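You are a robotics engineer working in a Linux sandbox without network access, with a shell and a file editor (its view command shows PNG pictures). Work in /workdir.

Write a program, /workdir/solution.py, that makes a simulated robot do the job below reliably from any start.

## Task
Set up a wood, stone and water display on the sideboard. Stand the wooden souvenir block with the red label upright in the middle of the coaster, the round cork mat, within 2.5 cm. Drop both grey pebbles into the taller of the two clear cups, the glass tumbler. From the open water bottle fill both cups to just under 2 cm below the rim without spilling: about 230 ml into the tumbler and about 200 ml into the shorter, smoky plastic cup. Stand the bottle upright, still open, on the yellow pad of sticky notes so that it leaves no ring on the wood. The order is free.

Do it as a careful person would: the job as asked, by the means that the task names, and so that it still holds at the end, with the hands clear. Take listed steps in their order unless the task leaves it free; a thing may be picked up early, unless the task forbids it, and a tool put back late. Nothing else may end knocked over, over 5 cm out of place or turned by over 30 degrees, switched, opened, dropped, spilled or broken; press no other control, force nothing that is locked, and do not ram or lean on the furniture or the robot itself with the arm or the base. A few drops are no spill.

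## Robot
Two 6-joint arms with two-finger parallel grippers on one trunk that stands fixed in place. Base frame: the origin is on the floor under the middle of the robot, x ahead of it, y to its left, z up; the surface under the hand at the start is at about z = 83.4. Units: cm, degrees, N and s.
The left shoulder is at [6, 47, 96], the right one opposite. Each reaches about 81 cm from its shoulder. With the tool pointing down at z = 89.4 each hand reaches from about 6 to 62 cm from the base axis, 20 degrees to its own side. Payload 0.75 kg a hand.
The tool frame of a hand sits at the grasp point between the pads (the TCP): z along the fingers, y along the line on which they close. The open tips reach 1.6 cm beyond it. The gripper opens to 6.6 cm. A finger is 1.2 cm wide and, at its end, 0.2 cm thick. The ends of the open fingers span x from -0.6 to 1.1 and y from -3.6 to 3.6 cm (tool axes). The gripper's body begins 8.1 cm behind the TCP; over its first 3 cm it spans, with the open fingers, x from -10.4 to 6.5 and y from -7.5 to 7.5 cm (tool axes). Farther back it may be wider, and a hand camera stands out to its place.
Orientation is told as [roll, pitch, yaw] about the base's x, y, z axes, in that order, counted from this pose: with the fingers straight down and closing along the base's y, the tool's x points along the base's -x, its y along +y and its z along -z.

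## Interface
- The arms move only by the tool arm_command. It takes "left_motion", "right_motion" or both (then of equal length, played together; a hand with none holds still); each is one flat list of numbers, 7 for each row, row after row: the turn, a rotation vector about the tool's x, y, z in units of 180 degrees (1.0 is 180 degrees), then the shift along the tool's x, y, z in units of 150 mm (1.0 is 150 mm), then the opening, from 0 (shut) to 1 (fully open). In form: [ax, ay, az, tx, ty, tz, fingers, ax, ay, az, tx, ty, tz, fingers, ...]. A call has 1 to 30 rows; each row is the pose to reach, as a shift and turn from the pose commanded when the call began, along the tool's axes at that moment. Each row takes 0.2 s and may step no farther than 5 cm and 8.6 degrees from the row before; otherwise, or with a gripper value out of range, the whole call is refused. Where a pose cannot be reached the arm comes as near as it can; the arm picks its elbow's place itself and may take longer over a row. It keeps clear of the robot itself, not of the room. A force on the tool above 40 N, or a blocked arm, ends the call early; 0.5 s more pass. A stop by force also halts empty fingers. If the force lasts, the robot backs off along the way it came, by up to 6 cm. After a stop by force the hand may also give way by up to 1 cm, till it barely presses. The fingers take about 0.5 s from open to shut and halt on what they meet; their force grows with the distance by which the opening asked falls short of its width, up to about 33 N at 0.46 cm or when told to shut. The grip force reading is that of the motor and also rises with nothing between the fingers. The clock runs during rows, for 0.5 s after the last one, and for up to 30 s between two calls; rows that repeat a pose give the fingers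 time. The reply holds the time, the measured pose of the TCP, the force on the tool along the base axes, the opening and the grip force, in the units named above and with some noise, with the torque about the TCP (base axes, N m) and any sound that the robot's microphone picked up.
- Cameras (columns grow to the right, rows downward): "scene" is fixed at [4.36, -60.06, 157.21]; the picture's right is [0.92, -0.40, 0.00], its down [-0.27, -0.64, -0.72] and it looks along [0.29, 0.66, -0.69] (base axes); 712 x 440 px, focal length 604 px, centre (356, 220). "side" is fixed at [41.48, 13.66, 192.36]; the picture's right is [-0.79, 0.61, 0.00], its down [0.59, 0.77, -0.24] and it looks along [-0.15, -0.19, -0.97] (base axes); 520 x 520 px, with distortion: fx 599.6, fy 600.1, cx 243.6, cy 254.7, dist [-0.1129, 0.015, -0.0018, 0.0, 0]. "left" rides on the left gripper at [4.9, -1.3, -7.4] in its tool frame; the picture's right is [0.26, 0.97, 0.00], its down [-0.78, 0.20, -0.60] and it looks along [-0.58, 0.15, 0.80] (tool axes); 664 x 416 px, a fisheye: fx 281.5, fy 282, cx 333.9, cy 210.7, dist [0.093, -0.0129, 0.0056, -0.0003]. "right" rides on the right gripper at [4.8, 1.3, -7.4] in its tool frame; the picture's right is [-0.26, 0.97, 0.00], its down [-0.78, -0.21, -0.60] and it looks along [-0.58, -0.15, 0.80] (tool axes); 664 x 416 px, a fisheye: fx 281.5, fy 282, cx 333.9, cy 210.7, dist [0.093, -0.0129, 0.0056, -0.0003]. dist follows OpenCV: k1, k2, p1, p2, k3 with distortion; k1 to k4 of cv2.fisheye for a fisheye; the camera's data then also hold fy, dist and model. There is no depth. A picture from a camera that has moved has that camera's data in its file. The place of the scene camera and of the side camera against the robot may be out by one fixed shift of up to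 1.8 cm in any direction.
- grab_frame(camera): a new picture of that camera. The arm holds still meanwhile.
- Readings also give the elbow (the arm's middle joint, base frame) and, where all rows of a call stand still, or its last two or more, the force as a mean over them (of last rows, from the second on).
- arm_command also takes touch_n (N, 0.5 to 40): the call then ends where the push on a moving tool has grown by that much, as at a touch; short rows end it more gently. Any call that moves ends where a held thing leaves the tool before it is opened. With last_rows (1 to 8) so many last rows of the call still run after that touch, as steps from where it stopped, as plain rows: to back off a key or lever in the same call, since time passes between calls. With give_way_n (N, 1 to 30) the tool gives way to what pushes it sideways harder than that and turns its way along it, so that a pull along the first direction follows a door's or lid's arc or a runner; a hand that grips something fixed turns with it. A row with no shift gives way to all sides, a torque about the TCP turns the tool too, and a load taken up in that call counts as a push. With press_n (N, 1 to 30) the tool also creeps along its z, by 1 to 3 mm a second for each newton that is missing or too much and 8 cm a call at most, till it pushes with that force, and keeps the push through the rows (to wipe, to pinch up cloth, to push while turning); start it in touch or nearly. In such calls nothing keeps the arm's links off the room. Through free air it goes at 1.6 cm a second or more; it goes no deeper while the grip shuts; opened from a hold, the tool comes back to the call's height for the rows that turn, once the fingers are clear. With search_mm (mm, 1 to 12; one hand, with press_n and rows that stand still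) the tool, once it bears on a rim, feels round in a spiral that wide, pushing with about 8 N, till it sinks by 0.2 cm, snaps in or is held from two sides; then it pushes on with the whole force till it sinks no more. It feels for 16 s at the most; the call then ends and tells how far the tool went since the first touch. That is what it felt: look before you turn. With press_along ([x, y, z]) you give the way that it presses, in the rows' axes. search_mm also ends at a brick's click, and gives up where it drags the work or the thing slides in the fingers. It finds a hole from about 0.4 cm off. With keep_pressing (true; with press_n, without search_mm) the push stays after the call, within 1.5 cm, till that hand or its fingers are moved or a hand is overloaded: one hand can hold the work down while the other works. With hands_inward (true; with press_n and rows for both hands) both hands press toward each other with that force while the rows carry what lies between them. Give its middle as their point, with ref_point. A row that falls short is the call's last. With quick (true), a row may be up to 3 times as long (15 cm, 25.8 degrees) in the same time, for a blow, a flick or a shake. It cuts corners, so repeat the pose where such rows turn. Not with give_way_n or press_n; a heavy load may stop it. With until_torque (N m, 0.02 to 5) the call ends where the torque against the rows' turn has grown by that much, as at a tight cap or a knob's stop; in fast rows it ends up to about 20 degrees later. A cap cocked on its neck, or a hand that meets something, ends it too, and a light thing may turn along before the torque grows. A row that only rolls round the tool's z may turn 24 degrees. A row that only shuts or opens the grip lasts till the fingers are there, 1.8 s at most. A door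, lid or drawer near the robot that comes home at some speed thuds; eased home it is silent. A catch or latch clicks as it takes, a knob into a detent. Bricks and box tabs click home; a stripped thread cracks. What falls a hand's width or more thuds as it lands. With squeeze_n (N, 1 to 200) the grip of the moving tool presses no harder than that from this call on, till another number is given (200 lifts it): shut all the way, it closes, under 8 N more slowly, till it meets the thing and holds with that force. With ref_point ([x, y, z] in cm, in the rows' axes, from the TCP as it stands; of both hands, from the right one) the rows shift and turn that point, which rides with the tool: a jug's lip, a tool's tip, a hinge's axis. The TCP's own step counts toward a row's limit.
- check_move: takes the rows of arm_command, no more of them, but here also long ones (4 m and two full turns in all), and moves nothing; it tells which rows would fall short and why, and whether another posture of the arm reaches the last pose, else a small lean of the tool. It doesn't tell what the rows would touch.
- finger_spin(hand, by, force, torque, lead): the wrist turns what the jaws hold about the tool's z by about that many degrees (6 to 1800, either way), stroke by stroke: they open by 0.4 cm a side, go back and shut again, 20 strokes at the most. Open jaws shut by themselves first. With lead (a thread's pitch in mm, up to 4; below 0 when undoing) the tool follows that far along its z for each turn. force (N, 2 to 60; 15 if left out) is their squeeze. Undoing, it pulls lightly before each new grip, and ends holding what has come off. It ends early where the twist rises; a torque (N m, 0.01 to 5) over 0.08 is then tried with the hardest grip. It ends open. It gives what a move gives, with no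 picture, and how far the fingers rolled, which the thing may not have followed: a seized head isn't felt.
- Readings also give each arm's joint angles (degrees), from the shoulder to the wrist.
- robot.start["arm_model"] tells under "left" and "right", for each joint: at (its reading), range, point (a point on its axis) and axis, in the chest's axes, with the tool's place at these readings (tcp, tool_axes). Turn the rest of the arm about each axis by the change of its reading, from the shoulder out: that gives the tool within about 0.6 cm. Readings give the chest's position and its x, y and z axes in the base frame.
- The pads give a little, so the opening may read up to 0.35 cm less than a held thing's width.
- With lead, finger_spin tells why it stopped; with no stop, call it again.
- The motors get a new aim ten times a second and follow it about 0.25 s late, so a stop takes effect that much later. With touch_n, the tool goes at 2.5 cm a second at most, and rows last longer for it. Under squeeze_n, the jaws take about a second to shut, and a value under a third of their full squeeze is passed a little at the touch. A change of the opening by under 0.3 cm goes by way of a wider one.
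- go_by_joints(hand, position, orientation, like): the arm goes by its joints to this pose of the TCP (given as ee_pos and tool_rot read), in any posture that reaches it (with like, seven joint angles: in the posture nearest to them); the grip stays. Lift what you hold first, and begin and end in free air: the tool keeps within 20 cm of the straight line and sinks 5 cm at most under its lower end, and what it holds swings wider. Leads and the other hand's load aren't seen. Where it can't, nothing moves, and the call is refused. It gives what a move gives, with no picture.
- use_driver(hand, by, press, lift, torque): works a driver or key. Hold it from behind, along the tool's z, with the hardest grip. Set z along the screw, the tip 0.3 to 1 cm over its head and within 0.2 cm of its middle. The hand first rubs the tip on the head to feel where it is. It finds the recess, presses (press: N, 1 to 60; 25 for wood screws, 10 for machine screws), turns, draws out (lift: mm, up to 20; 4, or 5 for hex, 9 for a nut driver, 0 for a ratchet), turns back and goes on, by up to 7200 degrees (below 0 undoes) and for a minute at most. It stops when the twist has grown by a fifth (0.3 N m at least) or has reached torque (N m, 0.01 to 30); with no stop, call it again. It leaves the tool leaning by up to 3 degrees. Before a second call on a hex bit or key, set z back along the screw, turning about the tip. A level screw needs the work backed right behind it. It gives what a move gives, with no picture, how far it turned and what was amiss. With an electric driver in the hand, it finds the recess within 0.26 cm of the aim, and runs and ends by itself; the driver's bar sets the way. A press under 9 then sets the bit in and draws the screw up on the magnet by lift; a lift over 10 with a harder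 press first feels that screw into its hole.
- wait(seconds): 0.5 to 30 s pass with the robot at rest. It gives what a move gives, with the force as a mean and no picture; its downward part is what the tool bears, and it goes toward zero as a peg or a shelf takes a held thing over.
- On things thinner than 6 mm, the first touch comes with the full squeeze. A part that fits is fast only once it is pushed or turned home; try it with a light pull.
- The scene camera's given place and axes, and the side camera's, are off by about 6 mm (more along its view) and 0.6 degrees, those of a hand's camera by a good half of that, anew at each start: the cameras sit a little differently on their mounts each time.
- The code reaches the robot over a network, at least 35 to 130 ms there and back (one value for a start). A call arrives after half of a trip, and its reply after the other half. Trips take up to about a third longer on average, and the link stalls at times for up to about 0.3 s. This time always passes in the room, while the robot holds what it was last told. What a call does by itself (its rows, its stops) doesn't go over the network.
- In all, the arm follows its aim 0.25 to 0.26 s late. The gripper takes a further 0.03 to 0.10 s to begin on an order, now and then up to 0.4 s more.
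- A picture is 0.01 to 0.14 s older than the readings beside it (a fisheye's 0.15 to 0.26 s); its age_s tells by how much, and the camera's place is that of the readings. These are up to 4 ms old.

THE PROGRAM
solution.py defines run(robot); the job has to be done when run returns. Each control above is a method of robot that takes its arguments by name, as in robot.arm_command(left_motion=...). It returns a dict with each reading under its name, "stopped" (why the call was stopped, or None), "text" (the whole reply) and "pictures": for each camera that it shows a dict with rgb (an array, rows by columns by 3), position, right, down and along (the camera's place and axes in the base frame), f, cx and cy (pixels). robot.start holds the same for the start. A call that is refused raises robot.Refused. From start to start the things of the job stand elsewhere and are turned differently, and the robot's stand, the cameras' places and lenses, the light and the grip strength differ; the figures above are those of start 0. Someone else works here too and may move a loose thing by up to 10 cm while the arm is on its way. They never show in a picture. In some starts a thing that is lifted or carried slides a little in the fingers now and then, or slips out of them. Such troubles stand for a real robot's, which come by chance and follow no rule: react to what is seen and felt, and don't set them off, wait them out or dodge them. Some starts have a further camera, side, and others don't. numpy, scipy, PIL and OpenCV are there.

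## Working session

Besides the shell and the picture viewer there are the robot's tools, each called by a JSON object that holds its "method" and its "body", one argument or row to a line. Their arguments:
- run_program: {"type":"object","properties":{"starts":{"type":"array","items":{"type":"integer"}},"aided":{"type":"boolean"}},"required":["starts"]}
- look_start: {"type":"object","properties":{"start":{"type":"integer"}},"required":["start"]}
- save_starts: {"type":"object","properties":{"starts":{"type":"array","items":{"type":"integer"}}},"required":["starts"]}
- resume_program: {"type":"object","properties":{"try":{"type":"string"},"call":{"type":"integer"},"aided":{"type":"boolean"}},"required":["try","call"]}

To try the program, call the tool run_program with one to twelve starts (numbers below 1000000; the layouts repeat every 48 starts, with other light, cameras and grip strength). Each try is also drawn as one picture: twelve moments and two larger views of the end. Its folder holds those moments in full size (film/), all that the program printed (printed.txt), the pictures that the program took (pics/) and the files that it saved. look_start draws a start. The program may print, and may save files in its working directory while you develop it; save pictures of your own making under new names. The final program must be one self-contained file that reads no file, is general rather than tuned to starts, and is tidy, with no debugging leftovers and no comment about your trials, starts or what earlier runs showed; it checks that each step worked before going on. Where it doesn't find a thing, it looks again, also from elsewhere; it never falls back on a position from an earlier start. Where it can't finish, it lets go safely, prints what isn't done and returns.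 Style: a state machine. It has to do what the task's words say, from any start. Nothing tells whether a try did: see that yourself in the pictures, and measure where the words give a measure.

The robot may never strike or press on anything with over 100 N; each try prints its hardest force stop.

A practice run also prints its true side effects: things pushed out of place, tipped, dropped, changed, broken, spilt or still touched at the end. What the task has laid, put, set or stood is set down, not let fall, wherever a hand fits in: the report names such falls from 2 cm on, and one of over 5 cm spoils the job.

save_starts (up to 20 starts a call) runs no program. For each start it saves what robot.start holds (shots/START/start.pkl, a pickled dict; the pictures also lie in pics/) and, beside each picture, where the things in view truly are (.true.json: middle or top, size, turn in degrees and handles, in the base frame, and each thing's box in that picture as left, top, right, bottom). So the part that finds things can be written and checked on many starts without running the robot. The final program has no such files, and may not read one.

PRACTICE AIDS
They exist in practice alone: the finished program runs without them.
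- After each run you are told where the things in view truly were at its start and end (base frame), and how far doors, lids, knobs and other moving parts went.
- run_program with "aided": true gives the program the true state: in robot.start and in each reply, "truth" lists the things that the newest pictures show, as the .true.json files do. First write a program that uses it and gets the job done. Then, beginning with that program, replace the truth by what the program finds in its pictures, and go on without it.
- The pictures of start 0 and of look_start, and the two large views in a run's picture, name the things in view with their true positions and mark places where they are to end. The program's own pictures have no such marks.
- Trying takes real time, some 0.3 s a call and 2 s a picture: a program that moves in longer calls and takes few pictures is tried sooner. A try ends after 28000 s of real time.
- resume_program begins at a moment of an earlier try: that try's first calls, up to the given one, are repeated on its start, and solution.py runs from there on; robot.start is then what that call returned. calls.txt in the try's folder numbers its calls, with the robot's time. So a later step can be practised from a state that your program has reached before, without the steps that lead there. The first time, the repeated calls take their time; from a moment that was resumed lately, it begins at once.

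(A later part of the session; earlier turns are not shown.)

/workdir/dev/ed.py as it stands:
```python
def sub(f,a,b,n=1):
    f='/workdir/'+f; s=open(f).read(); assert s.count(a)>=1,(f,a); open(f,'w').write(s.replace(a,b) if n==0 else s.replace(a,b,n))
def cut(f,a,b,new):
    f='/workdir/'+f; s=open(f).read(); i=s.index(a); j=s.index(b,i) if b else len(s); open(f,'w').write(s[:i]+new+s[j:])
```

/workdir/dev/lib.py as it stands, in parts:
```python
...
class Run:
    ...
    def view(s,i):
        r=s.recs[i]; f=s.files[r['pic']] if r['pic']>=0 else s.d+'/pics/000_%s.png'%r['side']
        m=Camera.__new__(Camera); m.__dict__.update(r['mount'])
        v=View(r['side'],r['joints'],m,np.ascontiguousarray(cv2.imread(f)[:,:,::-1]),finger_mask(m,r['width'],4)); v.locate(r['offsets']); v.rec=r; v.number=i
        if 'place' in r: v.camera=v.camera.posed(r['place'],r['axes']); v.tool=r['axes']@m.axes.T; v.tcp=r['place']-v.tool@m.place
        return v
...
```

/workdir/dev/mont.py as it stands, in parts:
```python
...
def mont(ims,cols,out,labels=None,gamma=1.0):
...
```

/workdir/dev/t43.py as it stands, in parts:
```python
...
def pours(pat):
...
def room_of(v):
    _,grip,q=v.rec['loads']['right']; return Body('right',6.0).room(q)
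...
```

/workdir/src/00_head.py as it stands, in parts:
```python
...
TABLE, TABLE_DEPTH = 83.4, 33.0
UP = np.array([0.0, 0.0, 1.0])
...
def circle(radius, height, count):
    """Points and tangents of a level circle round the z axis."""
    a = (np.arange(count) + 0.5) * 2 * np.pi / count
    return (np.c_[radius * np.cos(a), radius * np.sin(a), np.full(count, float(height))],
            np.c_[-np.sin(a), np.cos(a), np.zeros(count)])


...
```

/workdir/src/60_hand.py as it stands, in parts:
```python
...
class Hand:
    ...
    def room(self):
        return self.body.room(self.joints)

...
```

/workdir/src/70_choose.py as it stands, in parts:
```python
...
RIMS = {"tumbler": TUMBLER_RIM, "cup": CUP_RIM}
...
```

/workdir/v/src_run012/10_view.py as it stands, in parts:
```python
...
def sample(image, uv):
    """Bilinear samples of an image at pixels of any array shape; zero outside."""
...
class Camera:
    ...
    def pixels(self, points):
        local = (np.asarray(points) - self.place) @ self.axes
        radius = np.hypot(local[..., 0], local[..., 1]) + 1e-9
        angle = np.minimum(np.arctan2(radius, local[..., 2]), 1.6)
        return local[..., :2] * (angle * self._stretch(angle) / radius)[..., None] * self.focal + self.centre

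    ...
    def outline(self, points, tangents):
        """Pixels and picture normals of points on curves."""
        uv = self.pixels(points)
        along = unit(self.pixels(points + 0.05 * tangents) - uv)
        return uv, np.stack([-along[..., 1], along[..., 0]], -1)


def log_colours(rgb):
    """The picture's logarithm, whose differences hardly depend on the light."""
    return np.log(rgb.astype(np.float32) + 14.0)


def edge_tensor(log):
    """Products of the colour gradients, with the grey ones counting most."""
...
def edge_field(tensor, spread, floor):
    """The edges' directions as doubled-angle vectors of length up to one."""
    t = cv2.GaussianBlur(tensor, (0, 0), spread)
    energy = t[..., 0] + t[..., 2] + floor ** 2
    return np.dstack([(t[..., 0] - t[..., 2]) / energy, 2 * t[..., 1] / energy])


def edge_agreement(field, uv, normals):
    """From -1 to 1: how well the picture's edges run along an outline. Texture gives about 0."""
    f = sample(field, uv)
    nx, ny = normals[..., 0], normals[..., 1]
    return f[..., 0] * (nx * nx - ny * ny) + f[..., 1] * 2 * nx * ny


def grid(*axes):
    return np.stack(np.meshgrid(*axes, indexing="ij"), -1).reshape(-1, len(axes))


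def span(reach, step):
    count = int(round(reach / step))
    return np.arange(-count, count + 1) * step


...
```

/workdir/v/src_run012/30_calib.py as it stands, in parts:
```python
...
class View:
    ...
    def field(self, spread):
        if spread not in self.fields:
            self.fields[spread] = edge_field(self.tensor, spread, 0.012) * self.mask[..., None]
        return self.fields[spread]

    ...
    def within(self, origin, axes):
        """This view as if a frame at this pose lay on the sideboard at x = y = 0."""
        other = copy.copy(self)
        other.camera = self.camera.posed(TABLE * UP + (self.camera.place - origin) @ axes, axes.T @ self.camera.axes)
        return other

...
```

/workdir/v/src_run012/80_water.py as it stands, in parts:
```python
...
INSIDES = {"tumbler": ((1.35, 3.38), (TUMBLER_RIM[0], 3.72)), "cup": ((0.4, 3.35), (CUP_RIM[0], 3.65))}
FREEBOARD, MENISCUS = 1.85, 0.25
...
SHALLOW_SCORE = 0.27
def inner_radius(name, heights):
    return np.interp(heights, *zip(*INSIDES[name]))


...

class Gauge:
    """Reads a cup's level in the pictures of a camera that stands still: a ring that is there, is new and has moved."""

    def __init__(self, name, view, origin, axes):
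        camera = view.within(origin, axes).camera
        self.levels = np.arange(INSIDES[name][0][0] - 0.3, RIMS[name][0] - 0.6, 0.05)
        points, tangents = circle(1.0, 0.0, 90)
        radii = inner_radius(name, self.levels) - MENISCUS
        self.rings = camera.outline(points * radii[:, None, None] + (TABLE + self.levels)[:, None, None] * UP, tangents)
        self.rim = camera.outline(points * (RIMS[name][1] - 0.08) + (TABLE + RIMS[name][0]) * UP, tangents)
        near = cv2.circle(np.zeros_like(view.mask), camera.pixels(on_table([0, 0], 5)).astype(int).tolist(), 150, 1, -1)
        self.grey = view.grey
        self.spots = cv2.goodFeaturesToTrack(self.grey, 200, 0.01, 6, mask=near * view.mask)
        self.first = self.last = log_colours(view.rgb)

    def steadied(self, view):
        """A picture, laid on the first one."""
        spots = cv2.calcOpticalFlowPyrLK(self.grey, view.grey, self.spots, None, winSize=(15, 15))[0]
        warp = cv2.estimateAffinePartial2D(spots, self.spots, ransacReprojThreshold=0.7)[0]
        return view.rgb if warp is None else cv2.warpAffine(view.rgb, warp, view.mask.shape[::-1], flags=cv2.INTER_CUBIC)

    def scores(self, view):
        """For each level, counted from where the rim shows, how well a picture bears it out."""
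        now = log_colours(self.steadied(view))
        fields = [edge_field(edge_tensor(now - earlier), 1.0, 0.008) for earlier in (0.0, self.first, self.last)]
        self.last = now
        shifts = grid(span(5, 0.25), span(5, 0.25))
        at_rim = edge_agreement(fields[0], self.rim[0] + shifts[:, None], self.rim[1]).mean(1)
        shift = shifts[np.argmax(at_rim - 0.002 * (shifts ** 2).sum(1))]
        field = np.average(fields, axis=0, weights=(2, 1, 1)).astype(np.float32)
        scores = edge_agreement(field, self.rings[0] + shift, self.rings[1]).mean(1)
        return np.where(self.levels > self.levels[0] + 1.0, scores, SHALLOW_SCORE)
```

View /workdir/v/a.png

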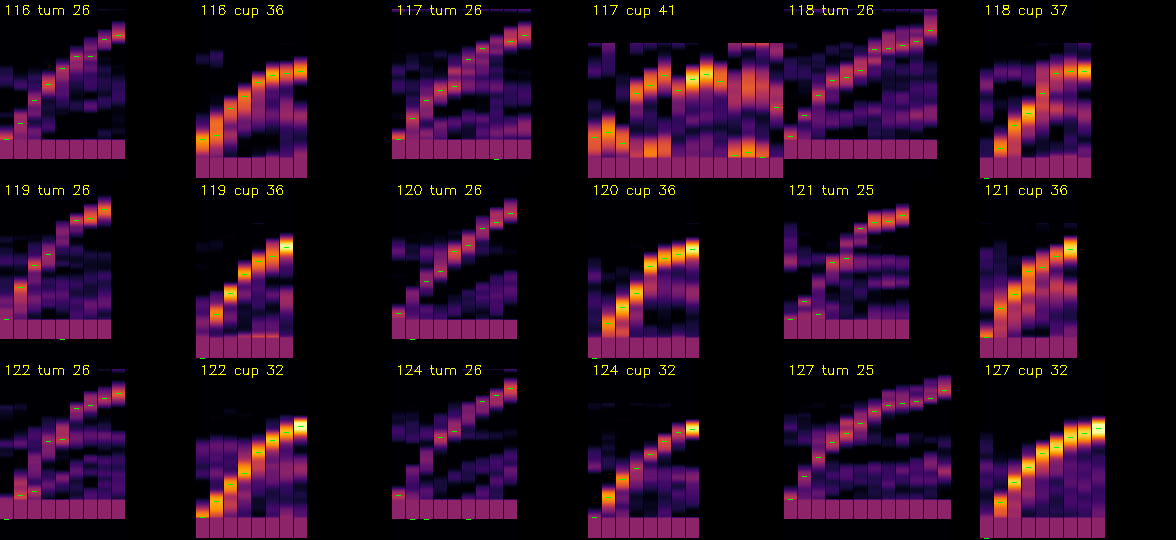

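```bash
cd /workdir; python - <<'E'
exec(open('/workdir/dev/ed.py').read())
cut('src/80_water.py',"class Gauge:",None,'''class Gauge:
    """Reads a cup's level in the pictures of a camera that stands still: a ring that is there, is new and has moved."""

    def __init__(self, name, view, origin, axes):
        camera = view.within(origin, axes).camera
        self.levels = np.arange(INSIDES[name][0][0] - 0.3, RIMS[name][0] - 0.6, 0.05)
        points, tangents = circle(1.0, 0.0, 90)
        radii = inner_radius(name, self.levels) - MENISCUS
        rings, self.normals = camera.outline(points * radii[:, None, None] + (TABLE + self.levels)[:, None, None] * UP, tangents)
        rim, across = camera.outline(points * (RIMS[name][1] - 0.08) + (TABLE + RIMS[name][0]) * UP, tangents)
        shifts = grid(span(3, 0.25), span(3, 0.25))
        at_rim = edge_agreement(view.field(1.0), rim + shifts[:, None], across).mean(1)
        self.rings = rings + shifts[np.argmax(at_rim - 0.005 * (shifts ** 2).sum(1))]
        self.view, self.range = view, np.linalg.norm(origin - view.camera.place)
        self.near = cv2.circle(0 * view.mask, self.rings.mean((0, 1)).astype(int).tolist(), 150, 1, -1) * view.mask
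        self.first = self.last = log_colours(view.rgb)

    def past(self, room):
        """Where the camera sees past an arm's balls."""
        mask, ranges = self.view.mask.copy(), np.linalg.norm(room[:, :3] - self.view.camera.place, axis=1)
        for ball, distance in zip(room[ranges < self.range], ranges[ranges < self.range]):
            radius = self.view.camera.focal[0] * (ball[3] + 0.3) / distance
            cv2.circle(mask, self.view.camera.pixels(ball[:3]).astype(int).tolist(), int(radius), 0, -1)
        return mask

    def steadied(self, view, mask):
        """A picture, laid on the first one."""
        spots = cv2.goodFeaturesToTrack(self.view.grey, 200, 0.01, 6, mask=self.near * mask)
        moved = cv2.calcOpticalFlowPyrLK(self.view.grey, view.grey, spots, None, winSize=(15, 15))[0]
        warp = cv2.estimateAffinePartial2D(moved, spots, ransacReprojThreshold=0.7)[0]
        return view.rgb if warp is None else cv2.warpAffine(view.rgb, warp, mask.shape[::-1], flags=cv2.INTER_CUBIC)

    def scores(self, view, room):
        """How well a picture bears out each level. What the pouring arm hides counts neither way."""
        mask = self.past(room)
        now = log_colours(self.steadied(view, mask))
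        fields = [edge_field(edge_tensor(now - earlier), 1.0, 0.008) for earlier in (0.0, self.first, self.last)]
        self.last = now
        agreement = edge_agreement(np.average(fields, 0, (2, 1, 1)).astype(np.float32), self.rings, self.normals)
        scores = np.where(sample(mask, self.rings) > 0, agreement, SHALLOW_SCORE).mean(1)
        return np.where(self.levels > self.levels[0] + 1.0, scores, SHALLOW_SCORE)
''')
E
python dev/t43.py '013*'; cp v/a.png v/b.png
cat > dev/t44.py <<'E'
exec(open('/workdir/dev/t43.py').read().split("if __name__")[0])
ims=[]
for R,e,vs in pours(sys.argv[1]):
    if e['name']!=sys.argv[2]: continue
    v=R.view(e['view']); G=Gauge(e['name'],v,e['origin'],e['axes'])
    for i in [e['view']]+vs[:11]:
        w=R.view(i); m=G.past(room_of(w)); s=G.scores(w,room_of(w)); im=G.steadied(w,m)[:,:,::-1].copy(); im[m==0,2]=150; K=3; im=cv2.resize(im,None,fx=K,fy=K,interpolation=cv2.INTER_CUBIC)
        for p in G.rings[np.argmax(s)][::3]: cv2.circle(im,tuple(int((c+.5)*K) for c in p),1,(0,255,0),-1)
        ims.append(cv2.getRectSubPix(im,(240,240),tuple(map(float,(G.rings.mean((0,1))+.5)*K)))[::-1,::-1].copy())
os.remove('v/a.png'); mont(ims,6,'v/a.png',['']*len(ims))
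E
python dev/t44.py '013_start117' cup
```

```text
(no output)
```

View /workdir/v/b.png

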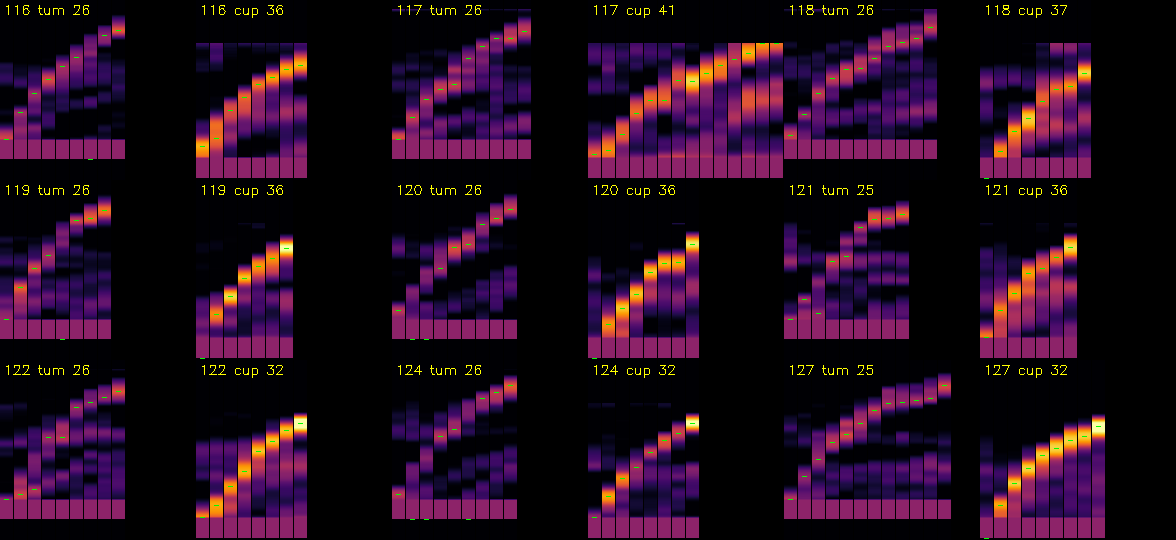

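View /workdir/v/a.png

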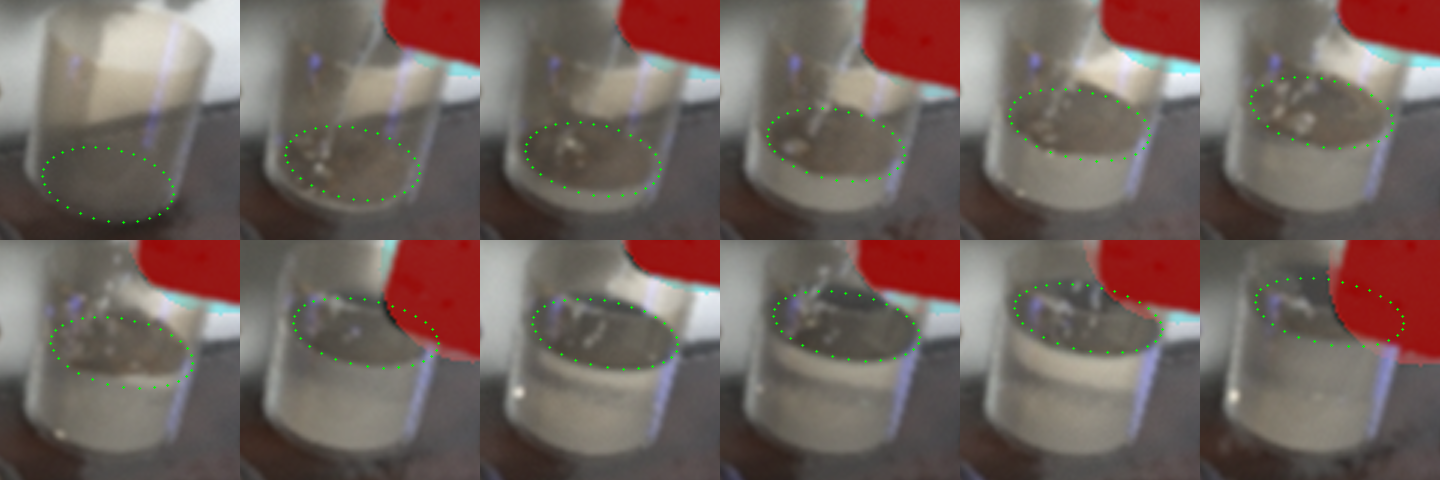

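```bash
cd /workdir; wc -l src/*.py; cat build.sh; ls dev runs | head -120; df -h . | tail -1; free -m
```

```text
   87 src/00_head.py
  155 src/10_view.py
   45 src/20_arm.py
  108 src/30_calib.py
  215 src/40_shapes.py
  201 src/50_plan.py
   97 src/55_scene.py
  278 src/60_hand.py
  163 src/70_choose.py
  132 src/80_water.py
  417 src/90_job.py
 1898 total
#!/bin/bash
# build.sh [final]
cd /workdir
python - "$1" <<'P'
import glob,sys
s='\n\n'.join(open(f).read().strip('\n')+'\n' for f in sorted(glob.glob('src/*.py')))
if sys.argv[1]!='final': s+=open('dev/wrap.py').read()
open('solution.py','w').write(s); compile(s,'solution.py','exec'); print(len(s.split('\n')),'lines')
P
dev:
base.py
cam.py
crop.py
e1.py
e2.py
e3.py
e4.py
ed.py
gt.py
kin.py
layouts.py
lib.py
mock.py
mont.py
show.py
sum.sh
t1.py
t10.py
t11.py
t12.py
t13.py
t14.py
t15.py
t16.py
t17.py
t18.py
t19.py
t2.py
t20.py
t21.py
t22.py
t23.py
t24.py
t25.py
t26.py
t27.py
t28.py
t29.py
t3.py
t30.py
t31.py
t32.py
t33.py
t34.py
t35.py
t36.py
t37.py
t38.py
t4.py
t40.py
t41.py
t42.py
t43.py
t44.py
t5.py
t6.py
t7.py
t8.py
t9.py
tl.py
wrap.py

runs:
004_start2
005_start2
006_start2
007_start100
007_start101
007_start102
007_start103
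008_start101
008_start2
009_start101
009_start2
010_start101
010_start2
011_start104
011_start105
011_start106
011_start107
012_start108
012_start109
012_start110
012_start111
012_start112
012_start113
012_start114
012_start115
013_start116
013_start117
013_start118
013_start119
013_start120
013_start121
013_start122
013_start123
013_start124
013_start125
013_start126
013_start127
/dev/vda        252G  2.2G   79G   3% /
               total        used        free      shared  buff/cache   available
Mem:            3984         345        3442          13         419        3639
Swap:              0           0           0
```

```bash
cd /workdir; cat src/90_job.py
```

```text
# ---------------------------------------------------------------- the job

# Poses high over the sideboard: x, y and z of the TCP, and the tool's heading and dip.
HOMES = {"left": (24, 44, 117, 0, 85), "right": (26, -46, 117, 0, 85)}
SURVEYS = (
    {"right": [(28, -46, 116, 0, 85), (28, -30, 116, 0, 85), (28, -14, 116, 0, 85), (26, -3, 113, 10, 78),
               (36, -13, 114, 0, 85), (37, -26, 115, 0, 88), (36, -41, 115, 0, 88)],
     "left": [(26, 30, 116, 0, 85), (26, 14, 116, 0, 85), (26, 3, 113, -10, 78)]},
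    {"right": [(20, -38, 113, 15, 80), (20, -20, 113, 0, 80), (31, -9, 113, -30, 85), (35, -34, 113, 30, 85)],
     "left": [(20, 22, 113, 0, 80), (20, 5, 113, -20, 80), (31, 9, 113, -30, 85)]},
)
PATIENCE = 5
# Each task's wording, the thing that it moves and the thing that it needs for that.
TASKS = {"block": ("stand the block on the coaster", "block", "coaster"),
         "pebble 1": ("drop one pebble into the tumbler", "pebble 1", "tumbler"),
         "pebble 2": ("drop the other pebble into the tumbler", "pebble 2", "tumbler"),
         "tumbler": ("fill the tumbler", "bottle", "tumbler"),
         "cup": ("fill the plastic cup", "bottle", "cup"),
         "bottle": ("stand the bottle on the pad", "bottle", "pad")}
# The point of a thing that is to stand on the middle of its support, and how far off it may be.
ANCHORS = {"block": (BLOCK_ANCHOR, 1.6), "bottle": (np.zeros(3), 1.2)}


def pose_of(values):
    return np.array(values[:3], float), tool_axes(*values[3:])


class Job:
    """A state machine: each state is a method that returns the next one."""

    def __init__(self, robot):
        self.robot = robot
        self.left, self.right = self.hands = Hand(robot, "left"), Hand(robot, "right")
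        self.scene, self.water = Scene(), Water()
        self.views, self.surveys = [], list(SURVEYS)
        self.tasks, self.task, self.doubted = list(TASKS), None, None
        self.failures = dict.fromkeys([None, *TASKS], 0)
        self.pour_way = self.gauge = None

    def run(self):
        state = self.survey
        while state:
            try:
                state = state()
            except (Trouble, self.robot.Refused) as trouble:
                print(f"Trouble: {trouble}.")
                self.failures[self.task] += 1
                state = self.recover if self.failures[self.task] < 2 * PATIENCE else None
        for task in self.tasks:
            print(f"Not done: {TASKS[task][0]}.")

    # -------------------------------------------------------- means that the states share

    def other(self, hand):
        return self.left if hand is self.right else self.right

    def holder_of(self, name):
        return next((hand for hand in self.hands if hand.load == name), None)

    def standing(self, *without):
        """The places of the things that no hand holds."""
        return self.scene.without(self.left.load, self.right.load, *without)

    def obstacles(self, hand, *without):
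        return Obstacles(self.standing(*without), self.other(hand).room, self.doubted)

    def go_home(self, hand):
        home = inverse(hand.side, *pose_of(HOMES[hand.side]), 1)[0]
        if not hand.load and np.abs(hand.target - home).max() > 0.15:
            hand.travel(home, self.obstacles(hand))

    def uncovered(self, view, name):
        """A view for finding a thing, without what may lie over it or is being carried."""
        flat = SHAPES[kind_of(name)].middle[2] < 1
        for cover in LOAD_BALLS:
            holder = self.holder_of(cover)
            if cover != name and (holder or (flat and cover in self.scene.places)):
                view = view.hiding(cover, *(holder.held_pose() if holder else self.scene.frame(cover)))
        return view

    def find(self, name, tries=(0, 13, 13, 20, 30)):
        """Look for a thing from one place after another, each time within a reach. Tells whether it was found."""
        views = []
        for reach in tries:
            options = [(viewpoint(hand, name, self.standing() | {name: self.scene.places[name]}, self.other(hand).room,
                                  [70, 60, 80, 50, 40], [30, 36, 42, 49, 55], [view.camera.place for view in views],
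                                  self.doubted), hand) for hand in self.hands if hand.load not in LOAD_BALLS]
            choice, hand = min(options, key=lambda option: option[0].cost)
            if not hand.load:
                hand.set_fingers(FULL_OPENING)
            hand.travel(choice.or_trouble(f"look for the {name}").joints[0], self.obstacles(hand))
            views.append(self.uncovered(hand.look(), name))
            if reach and self.scene.refind(name, views, reach, unturned=len(views) < 4):
                return True
        return False

    def confirm(self, name, view, within=2.0):
        """A thing's origin and axes in a view. It is trouble if it is not where the move was planned for."""
        seen = self.scene.spot(name, self.uncovered(view, name))
        if seen is None or flat_distance(seen[0], self.scene.places[name]) > within:
            self.doubted = name
            raise Trouble(f"the {name} is not where it was")
        self.scene.put(name, *seen)
        return seen

    def watch_pose(self, hand, name, room):
        """A pose from which a hand sees a thing while the other arm fills a room."""
        return viewpoint(hand, name, self.standing(), np.vstack([room, self.other(hand).room]),
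                         [52, 45, 60, 36], [22, 26, 30, 35, 40, 46, 52])

    def post(self, hand, choice, name):
        hand.set_fingers(FULL_OPENING)
        if np.abs(choice.or_trouble(f"watch the {name}").joints[0] - hand.target).max() > 0.01:
            hand.travel(choice.joints[0], self.obstacles(hand))

    def carry(self, hand, place, axes, step=2.0, swing=5.0):
        """Take the held thing to a tool pose. The other arm goes home if it is in the way."""
        path = hand.route_to(hand.solve(place, axes), Obstacles(self.standing(), vague=self.doubted))
        if (Obstacles({}, self.other(hand).room).distance(hand.body.centres(path)) - hand.body.radii).min() < 3.0:
            self.go_home(self.other(hand))
        hand.follow(path, step, swing)

    def hover(self, hand, choice):
        """Bring the held thing over its support, and the other hand to watch. Gives that hand's view."""
        watcher, support = self.other(hand), SUPPORTS[hand.load][0]
        self.carry(hand, choice.places[0] + HOVER * UP, choice.axes[0])
        hand.settle(0.4)
        self.post(watcher, self.watch_pose(watcher, support, Body(hand.side, FULL_OPENING).room(choice.joints)), support)
        return watcher.look()

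    def set_down(self, hand, origin, axes, way_out):
        """Stand the held thing at a pose, let go and leave by steps from there."""
        name, (place, tool) = hand.load, hand.tool_for(origin, axes)
        hand.touch_down(place, tool, 2.4)
        self.scene.put(name, *hand.held_pose())
        hand.way_out = [(hand.pose[0] + step, tool) for step in way_out]
        hand.release(FULL_OPENING if name in LOAD_BALLS else PEBBLE_OPENING)
        hand.back_out()

    def tip(self, tilt, swing):
        """Tilt the bottle over the cup, and reckon what runs out meanwhile."""
        hand, name = self.right, self.task
        tilts = np.linspace(tilt_of(hand.goal[1] @ hand.grip[1]), tilt, 8)[1:]
        before, then = hand.tilt, hand.time
        hand.catch_up(0.5)
        hand.follow(hand.solve(*pouring_poses(hand.grip, name, self.scene.places[name], self.pour_way, tilts)), swing=swing)
        self.water.run(name, (before, hand.tilt), hand.time - then)

    # -------------------------------------------------------- states that look and decide

    def survey(self):
        """Photograph the sideboard from above with both hands, calibrate the arms and find the things."""
        self.views = self.views or [hand.view_of(self.robot.start["pictures"][hand.side]) for hand in self.hands]
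        poses = self.surveys.pop(0)
        self.left.line(*pose_of(HOMES["left"]))
        for hand in (self.right, self.left):
            for values in poses[hand.side]:
                hand.line(*pose_of(values))
                self.views.append(hand.look())
            hand.line(*pose_of(HOMES[hand.side]))
        for hand, offsets in zip(self.hands, calibrate_arms(self.views).values()):
            hand.target, hand.offsets = hand.target + offsets - hand.offsets, offsets
        self.scene.survey(self.views)
        missing = [name for name in NEEDED if name not in self.scene.places]
        if missing:
            print(f"Not seen: {', '.join(missing)}.")
        return self.survey if missing and self.surveys else self.choose

    def choose(self):
        """Take up the next task that is open and has not failed too often."""
        self.task = next((task for task in self.tasks if self.failures[task] < PATIENCE
                          and all(name in self.scene.places for name in TASKS[task][1:])), None)
        thing = self.task and TASKS[self.task][1]
        if any(hand.load not in (None, thing) for hand in self.hands):
            self.task = None
            return self.put_back
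        if not self.task:
            return self.finish
        if not self.holder_of(thing):
            return {"block": self.pick_block, "pebble": self.pick_pebble, "bottle": self.pick_bottle}[kind_of(thing)]
        return {"block": self.place_block, "pebble": self.drop_pebble, "tumbler": self.aim_bottle,
                "cup": self.aim_bottle, "bottle": self.place_bottle}[kind_of(self.task)]

    def recover(self):
        """Come to a safe pose after trouble, and look for what is not where it was thought to be."""
        for hand in self.hands:
            if hand.load and not hand.holds:
                self.doubted, hand.way_out = hand.load, []
                self.scene.put(hand.load, *hand.held_pose())
                hand.release(FULL_OPENING)
            if hand.load == "bottle" and hand.tilt > POUR_TILTS[0] + 5 and self.task in RIMS:
                self.tip(POUR_TILTS[0], 6.0)
            if not hand.load and hand.opening == 0:
                hand.set_fingers(PEBBLE_OPENING if kind_of(self.task or "block") == "pebble" else FULL_OPENING)
            hand.back_out()
            if self.doubted or hand.halted:
                hand.rise(29.0 if self.doubted == "bottle" else 22.0, Obstacles(self.standing(self.doubted),
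                                                                               self.other(hand).room))
            if hand.halted and hand.load not in LOAD_BALLS:
                hand.take_posture(hand.target)
        if self.doubted and self.failures[self.task] < PATIENCE:
            if not self.find(self.doubted):
                raise Trouble(f"the {self.doubted} is not to be seen")
        self.doubted = None
        return self.survey if self.surveys and not self.scene.places else self.choose

    def check_stand(self):
        """See that the thing that was set down stands on the middle of its support."""
        name = self.task
        support, (anchor, tolerance) = SUPPORTS[name][0], ANCHORS[name]
        if not self.find(name):
            raise Trouble(f"the {name} is not to be seen")
        origin, axes = self.scene.frame(name)
        if flat_distance(origin + axes @ anchor, self.scene.places[support]) > tolerance:
            raise Trouble(f"the {name} is not in the middle of the {support}")
        self.tasks.remove(name)
        return self.choose

    def put_back(self):
        """Return a held thing whose task is given up to where it was taken from."""
        hand = self.left if self.left.load else self.right
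        frame = self.scene.frame(hand.load)
        place, tool = hand.tool_for(*frame)
        self.carry(hand, place + HOVER * UP, tool)
        self.set_down(hand, *frame, [back - place for back, _ in hand.way_in])
        return self.choose

    def finish(self):
        for hand in self.hands:
            self.go_home(hand)

    # -------------------------------------------------------- the block

    def pick_block(self):
        pose, spot = self.scene.places["block"], on_table(self.scene.places["coaster"], COASTER_HEIGHT)
        obstacles = Obstacles(self.scene.without("block", "coaster"))
        choice, hand = min(((block_pick(hand, pose, spot, obstacles), hand) for hand in self.hands),
                           key=lambda option: option[0].cost)
        choice.or_trouble("grasp the block")
        self.go_home(self.other(hand))
        hand.set_fingers(FULL_OPENING)
        hand.travel(choice.joints[0], self.obstacles(hand))
        origin, axes = self.confirm("block", hand.look())
        place, tool, width, _ = (column[choice.values] for column in block_grasps(self.scene.places["block"]))
        place = place + (origin[2] - TABLE) * UP
        hand.way_out = [(place - STAND_OFF * tool[:, 2], tool)]
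        for back in (STAND_OFF / 2, 0.0):
            hand.line(place - back * tool[:, 2], tool, step=1.5)
            hand.settle()
        hand.grasp("block", origin, axes, (width - 0.7, width + 0.7), 200)
        hand.shift(HOVER * UP, step=1.0)
        hand.settle(0.5)
        return self.place_block

    def place_block(self):
        hand = self.holder_of("block")
        yaw = np.radians(heading_of(hand.held_pose()[1][:, 0]))
        choice = block_set_down(hand, hand.grip, on_table(self.scene.places["coaster"], COASTER_HEIGHT), yaw,
                                Obstacles(self.standing("coaster")), (hand.bend,)).or_trouble("set the block down")
        view = self.hover(hand, choice)
        hand.check_grip(view)
        middle, axes = self.confirm("coaster", view)[0] + COASTER_HEIGHT * UP, about(2, choice.values)
        self.set_down(hand, middle - axes @ BLOCK_ANCHOR, axes, choice.places[1:] - choice.places[0])
        return self.check_stand

    # -------------------------------------------------------- the pebbles

    def pick_pebble(self):
        hand, name = self.right, self.task
        choice = pebble_pick(hand, self.scene.places[name], Obstacles(self.scene.without(name)))
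        if choice.cost > 30 and "bottle" in self.tasks and self.failures["bottle"] < PATIENCE and "pad" in self.scene.places:
            if pebble_pick(hand, self.scene.places[name], Obstacles(self.scene.without(name, "bottle"))).cost < 30:
                self.tasks.sort(key=lambda task: task != "bottle")
                return self.choose
        choice.or_trouble("grasp the pebble")
        self.go_home(self.left)
        hand.set_fingers(PEBBLE_OPENING)
        hand.travel(choice.joints[0], self.obstacles(hand))
        tool = choice.axes[0]
        origin, axes = self.confirm(name, hand.look())
        off, near, _, place, _ = pebble_way(origin, tool)
        hand.way_out = [(near, tool), (off, tool)]
        hand.line(near, tool, step=1.5)
        hand.settle(0.3, 2)
        hand.touch_down(place, tool, 0.8)
        hand.grasp(name, origin, axes, (1.0, 3.2), 20)
        hand.shift(HOVER * UP, step=1.0)
        return self.drop_pebble

    def drop_pebble(self):
        hand, name = self.right, self.task
        choice = pebble_drop(hand, self.scene.places["tumbler"], Obstacles(self.standing("tumbler")))
        self.carry(hand, choice.or_trouble("reach into the tumbler").places[0], choice.axes[0], swing=7.0)
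        origin, tool = self.confirm("tumbler", hand.look())[0], choice.axes[0]
        place = origin + (TUMBLER_RIM[0] - 0.8) * UP - tool @ [0.45, 0, 0]
        hand.way_out = [(place - STAND_OFF * tool[:, 2], tool)]
        hand.line(place - 3.5 * tool[:, 2], tool, step=1.5)
        hand.settle()
        hand.line(place, step=1.0)
        hand.settle(0.3)
        hand.release(hand.held_width + 1.0)
        self.scene.put(name, origin, np.eye(3))
        hand.back_out()
        return self.check_pebble

    def check_pebble(self):
        """See the pebble in the tumbler, or else make sure that it does not lie beside it."""
        name = self.task
        due = 3 - sum(kind_of(task) == "pebble" for task in self.tasks)
        if self.scene.pebbles_inside(self.right.look()) < due and self.find(name, (0, 0, 13)):
            raise Trouble("the pebble fell beside the tumbler")
        del self.scene.places[name]
        self.tasks.remove(name)
        return self.choose

    # -------------------------------------------------------- the bottle

    def bottle_pick(self):
        """The grasp that suits the bottle's place and all that is still to be done with it."""
        places, obstacles, options = self.scene.places, Obstacles(self.scene.without("bottle")), []
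        for dip, bend in itertools.product((10, 20), (1, -1)):
            grip = bottle_grip(dip)
            later = [pour_choice(grip, name, places[name], obstacles, bend)
                     for name in RIMS if name in self.tasks and name in places]
            if "pad" in places:
                later.append(bottle_stand(grip, on_table(places["pad"], PAD_HEIGHT), obstacles, bend))
            ahead = sum(choice.costs_from(STAND_YAWS) for choice in later)
            options.append(bottle_stand(grip, self.scene.frame("bottle")[0], obstacles, bend, np.minimum(ahead / 2, 60)))
        return min(options, key=lambda choice: choice.cost).or_trouble("grasp the bottle")

    def pick_bottle(self):
        """The fingers hardly span the bottle, so they come in at its cone and slide down."""
        hand, choice = self.right, self.bottle_pick()
        self.go_home(self.left)
        hand.set_fingers(FULL_OPENING)
        hand.travel(choice.joints[-1], self.obstacles(hand))
        tool = choice.axes[0]
        for height in (CONE_HEIGHT, 14.5):
            origin, axes = self.confirm("bottle", hand.look())
            cone = origin + CONE_HEIGHT * axes[:, 2]
            hand.way_out = [(cone, tool), (cone + choice.places[2] - choice.places[1], tool)]
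            hand.line(origin + height * axes[:, 2], tool, step=1.2)
            hand.settle(0.12)
        hand.line(origin + GRASP_HEIGHT * axes[:, 2], step=0.5)
        hand.settle(0.2, 2)
        if "bottle" not in self.tasks:
            self.tasks.append("bottle")
        axes = axes @ about(2, choice.values - self.scene.places["bottle"][2])
        self.scene.put("bottle", origin, axes)
        hand.grasp("bottle", origin, axes, (5.4, 6.4), 200)
        hand.shift(HOVER * UP, step=0.8)
        hand.settle(0.5)
        return self.choose

    def aim_bottle(self):
        """Bring the bottle's lip over a cup, from a side that leaves the other hand a good view of the level."""
        hand, name, others = self.right, self.task, self.standing()
        hand.check_grip(hand.look())
        options = []
        for _ in range(4):
            ways = [choice.values[0] for choice, _ in options]
            choice = pour_choice(hand.grip, name, others[name], Obstacles(others), hand.bend, ways, hand.heading)
            options.append((choice, self.watch_pose(self.left, name, hand.body.room(choice.joints[[0, 2, 4, 5]]))))
        choice, eye = min(options, key=lambda option: option[0].cost + option[1].cost)
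        self.pour_way = choice.or_trouble(f"pour into the {name}").values
        self.post(self.left, eye, name)
        self.confirm(name, self.left.look())
        self.carry(hand, choice.places[0], choice.axes[0], step=1.5, swing=3.5)
        hand.settle(0.4)
        hand.check_grip(hand.look())
        self.post(self.left, eye, name)
        view = self.left.look()
        self.gauge = Gauge(name, view, *self.confirm(name, view))
        self.water.doubt_tilt()
        return self.pour

    def pour(self):
        """Keep a thin stream running, which dwindles as the level nears its mark."""
        hand, name, water = self.right, self.task, self.water
        self.tip(max(water.tilt_for(1.5) - 2, POUR_TILTS[0]), 3.0)
        for count in range(1, 61):
            missing = water.missing(name)
            if missing < 3:
                break
            self.tip(min(water.tilt_for(np.clip(missing / 3, 5.5, 15)), hand.tilt + 2.5), 8.0)
            if count % (3 if missing > 70 else 2) == 0 and water.running(name) and water.missing(name) > 8:
                water.weigh(name, self.gauge.levels, self.gauge.scores(self.left.look(still=False)), calm=False)
        self.tip(hand.tilt - 14, 8.0)
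        if water.missing(name) > 10:
            raise Trouble(f"the {name} does not fill")
        return self.check_level

    def check_level(self):
        """Read the level once the water is calm, and top the cup up if it is short."""
        self.right.rest(1.5)
        self.water.weigh(self.task, self.gauge.levels, self.gauge.scores(self.left.look(still=False)), calm=True)
        if self.water.missing(self.task) > 7 and self.failures[self.task] < PATIENCE - 1:
            self.failures[self.task] += 1
            return self.pour
        self.tip(POUR_TILTS[0], 4.0)
        self.tasks.remove(self.task)
        return self.choose

    def place_bottle(self):
        """The watching hand is far from the pad, so its view counts less than the earlier ones."""
        hand, known = self.right, on_table(self.scene.places["pad"], PAD_HEIGHT)
        choice = bottle_stand(hand.grip, known, Obstacles(self.standing()), hand.bend, turning(STAND_YAWS, hand.heading))
        seen = self.confirm("pad", self.hover(hand, choice.or_trouble("stand the bottle on the pad")), 1.4)[0]
        middle = known + 0.25 * (seen - known) * [1, 1, 0]
        self.scene.places["pad"][:2] = middle[:2]
        hand.check_grip(hand.look())
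        self.set_down(hand, middle, about(2, choice.values), choice.places[1:] - choice.places[0])
        return self.check_stand


def run(robot):
    Job(robot).run()
```

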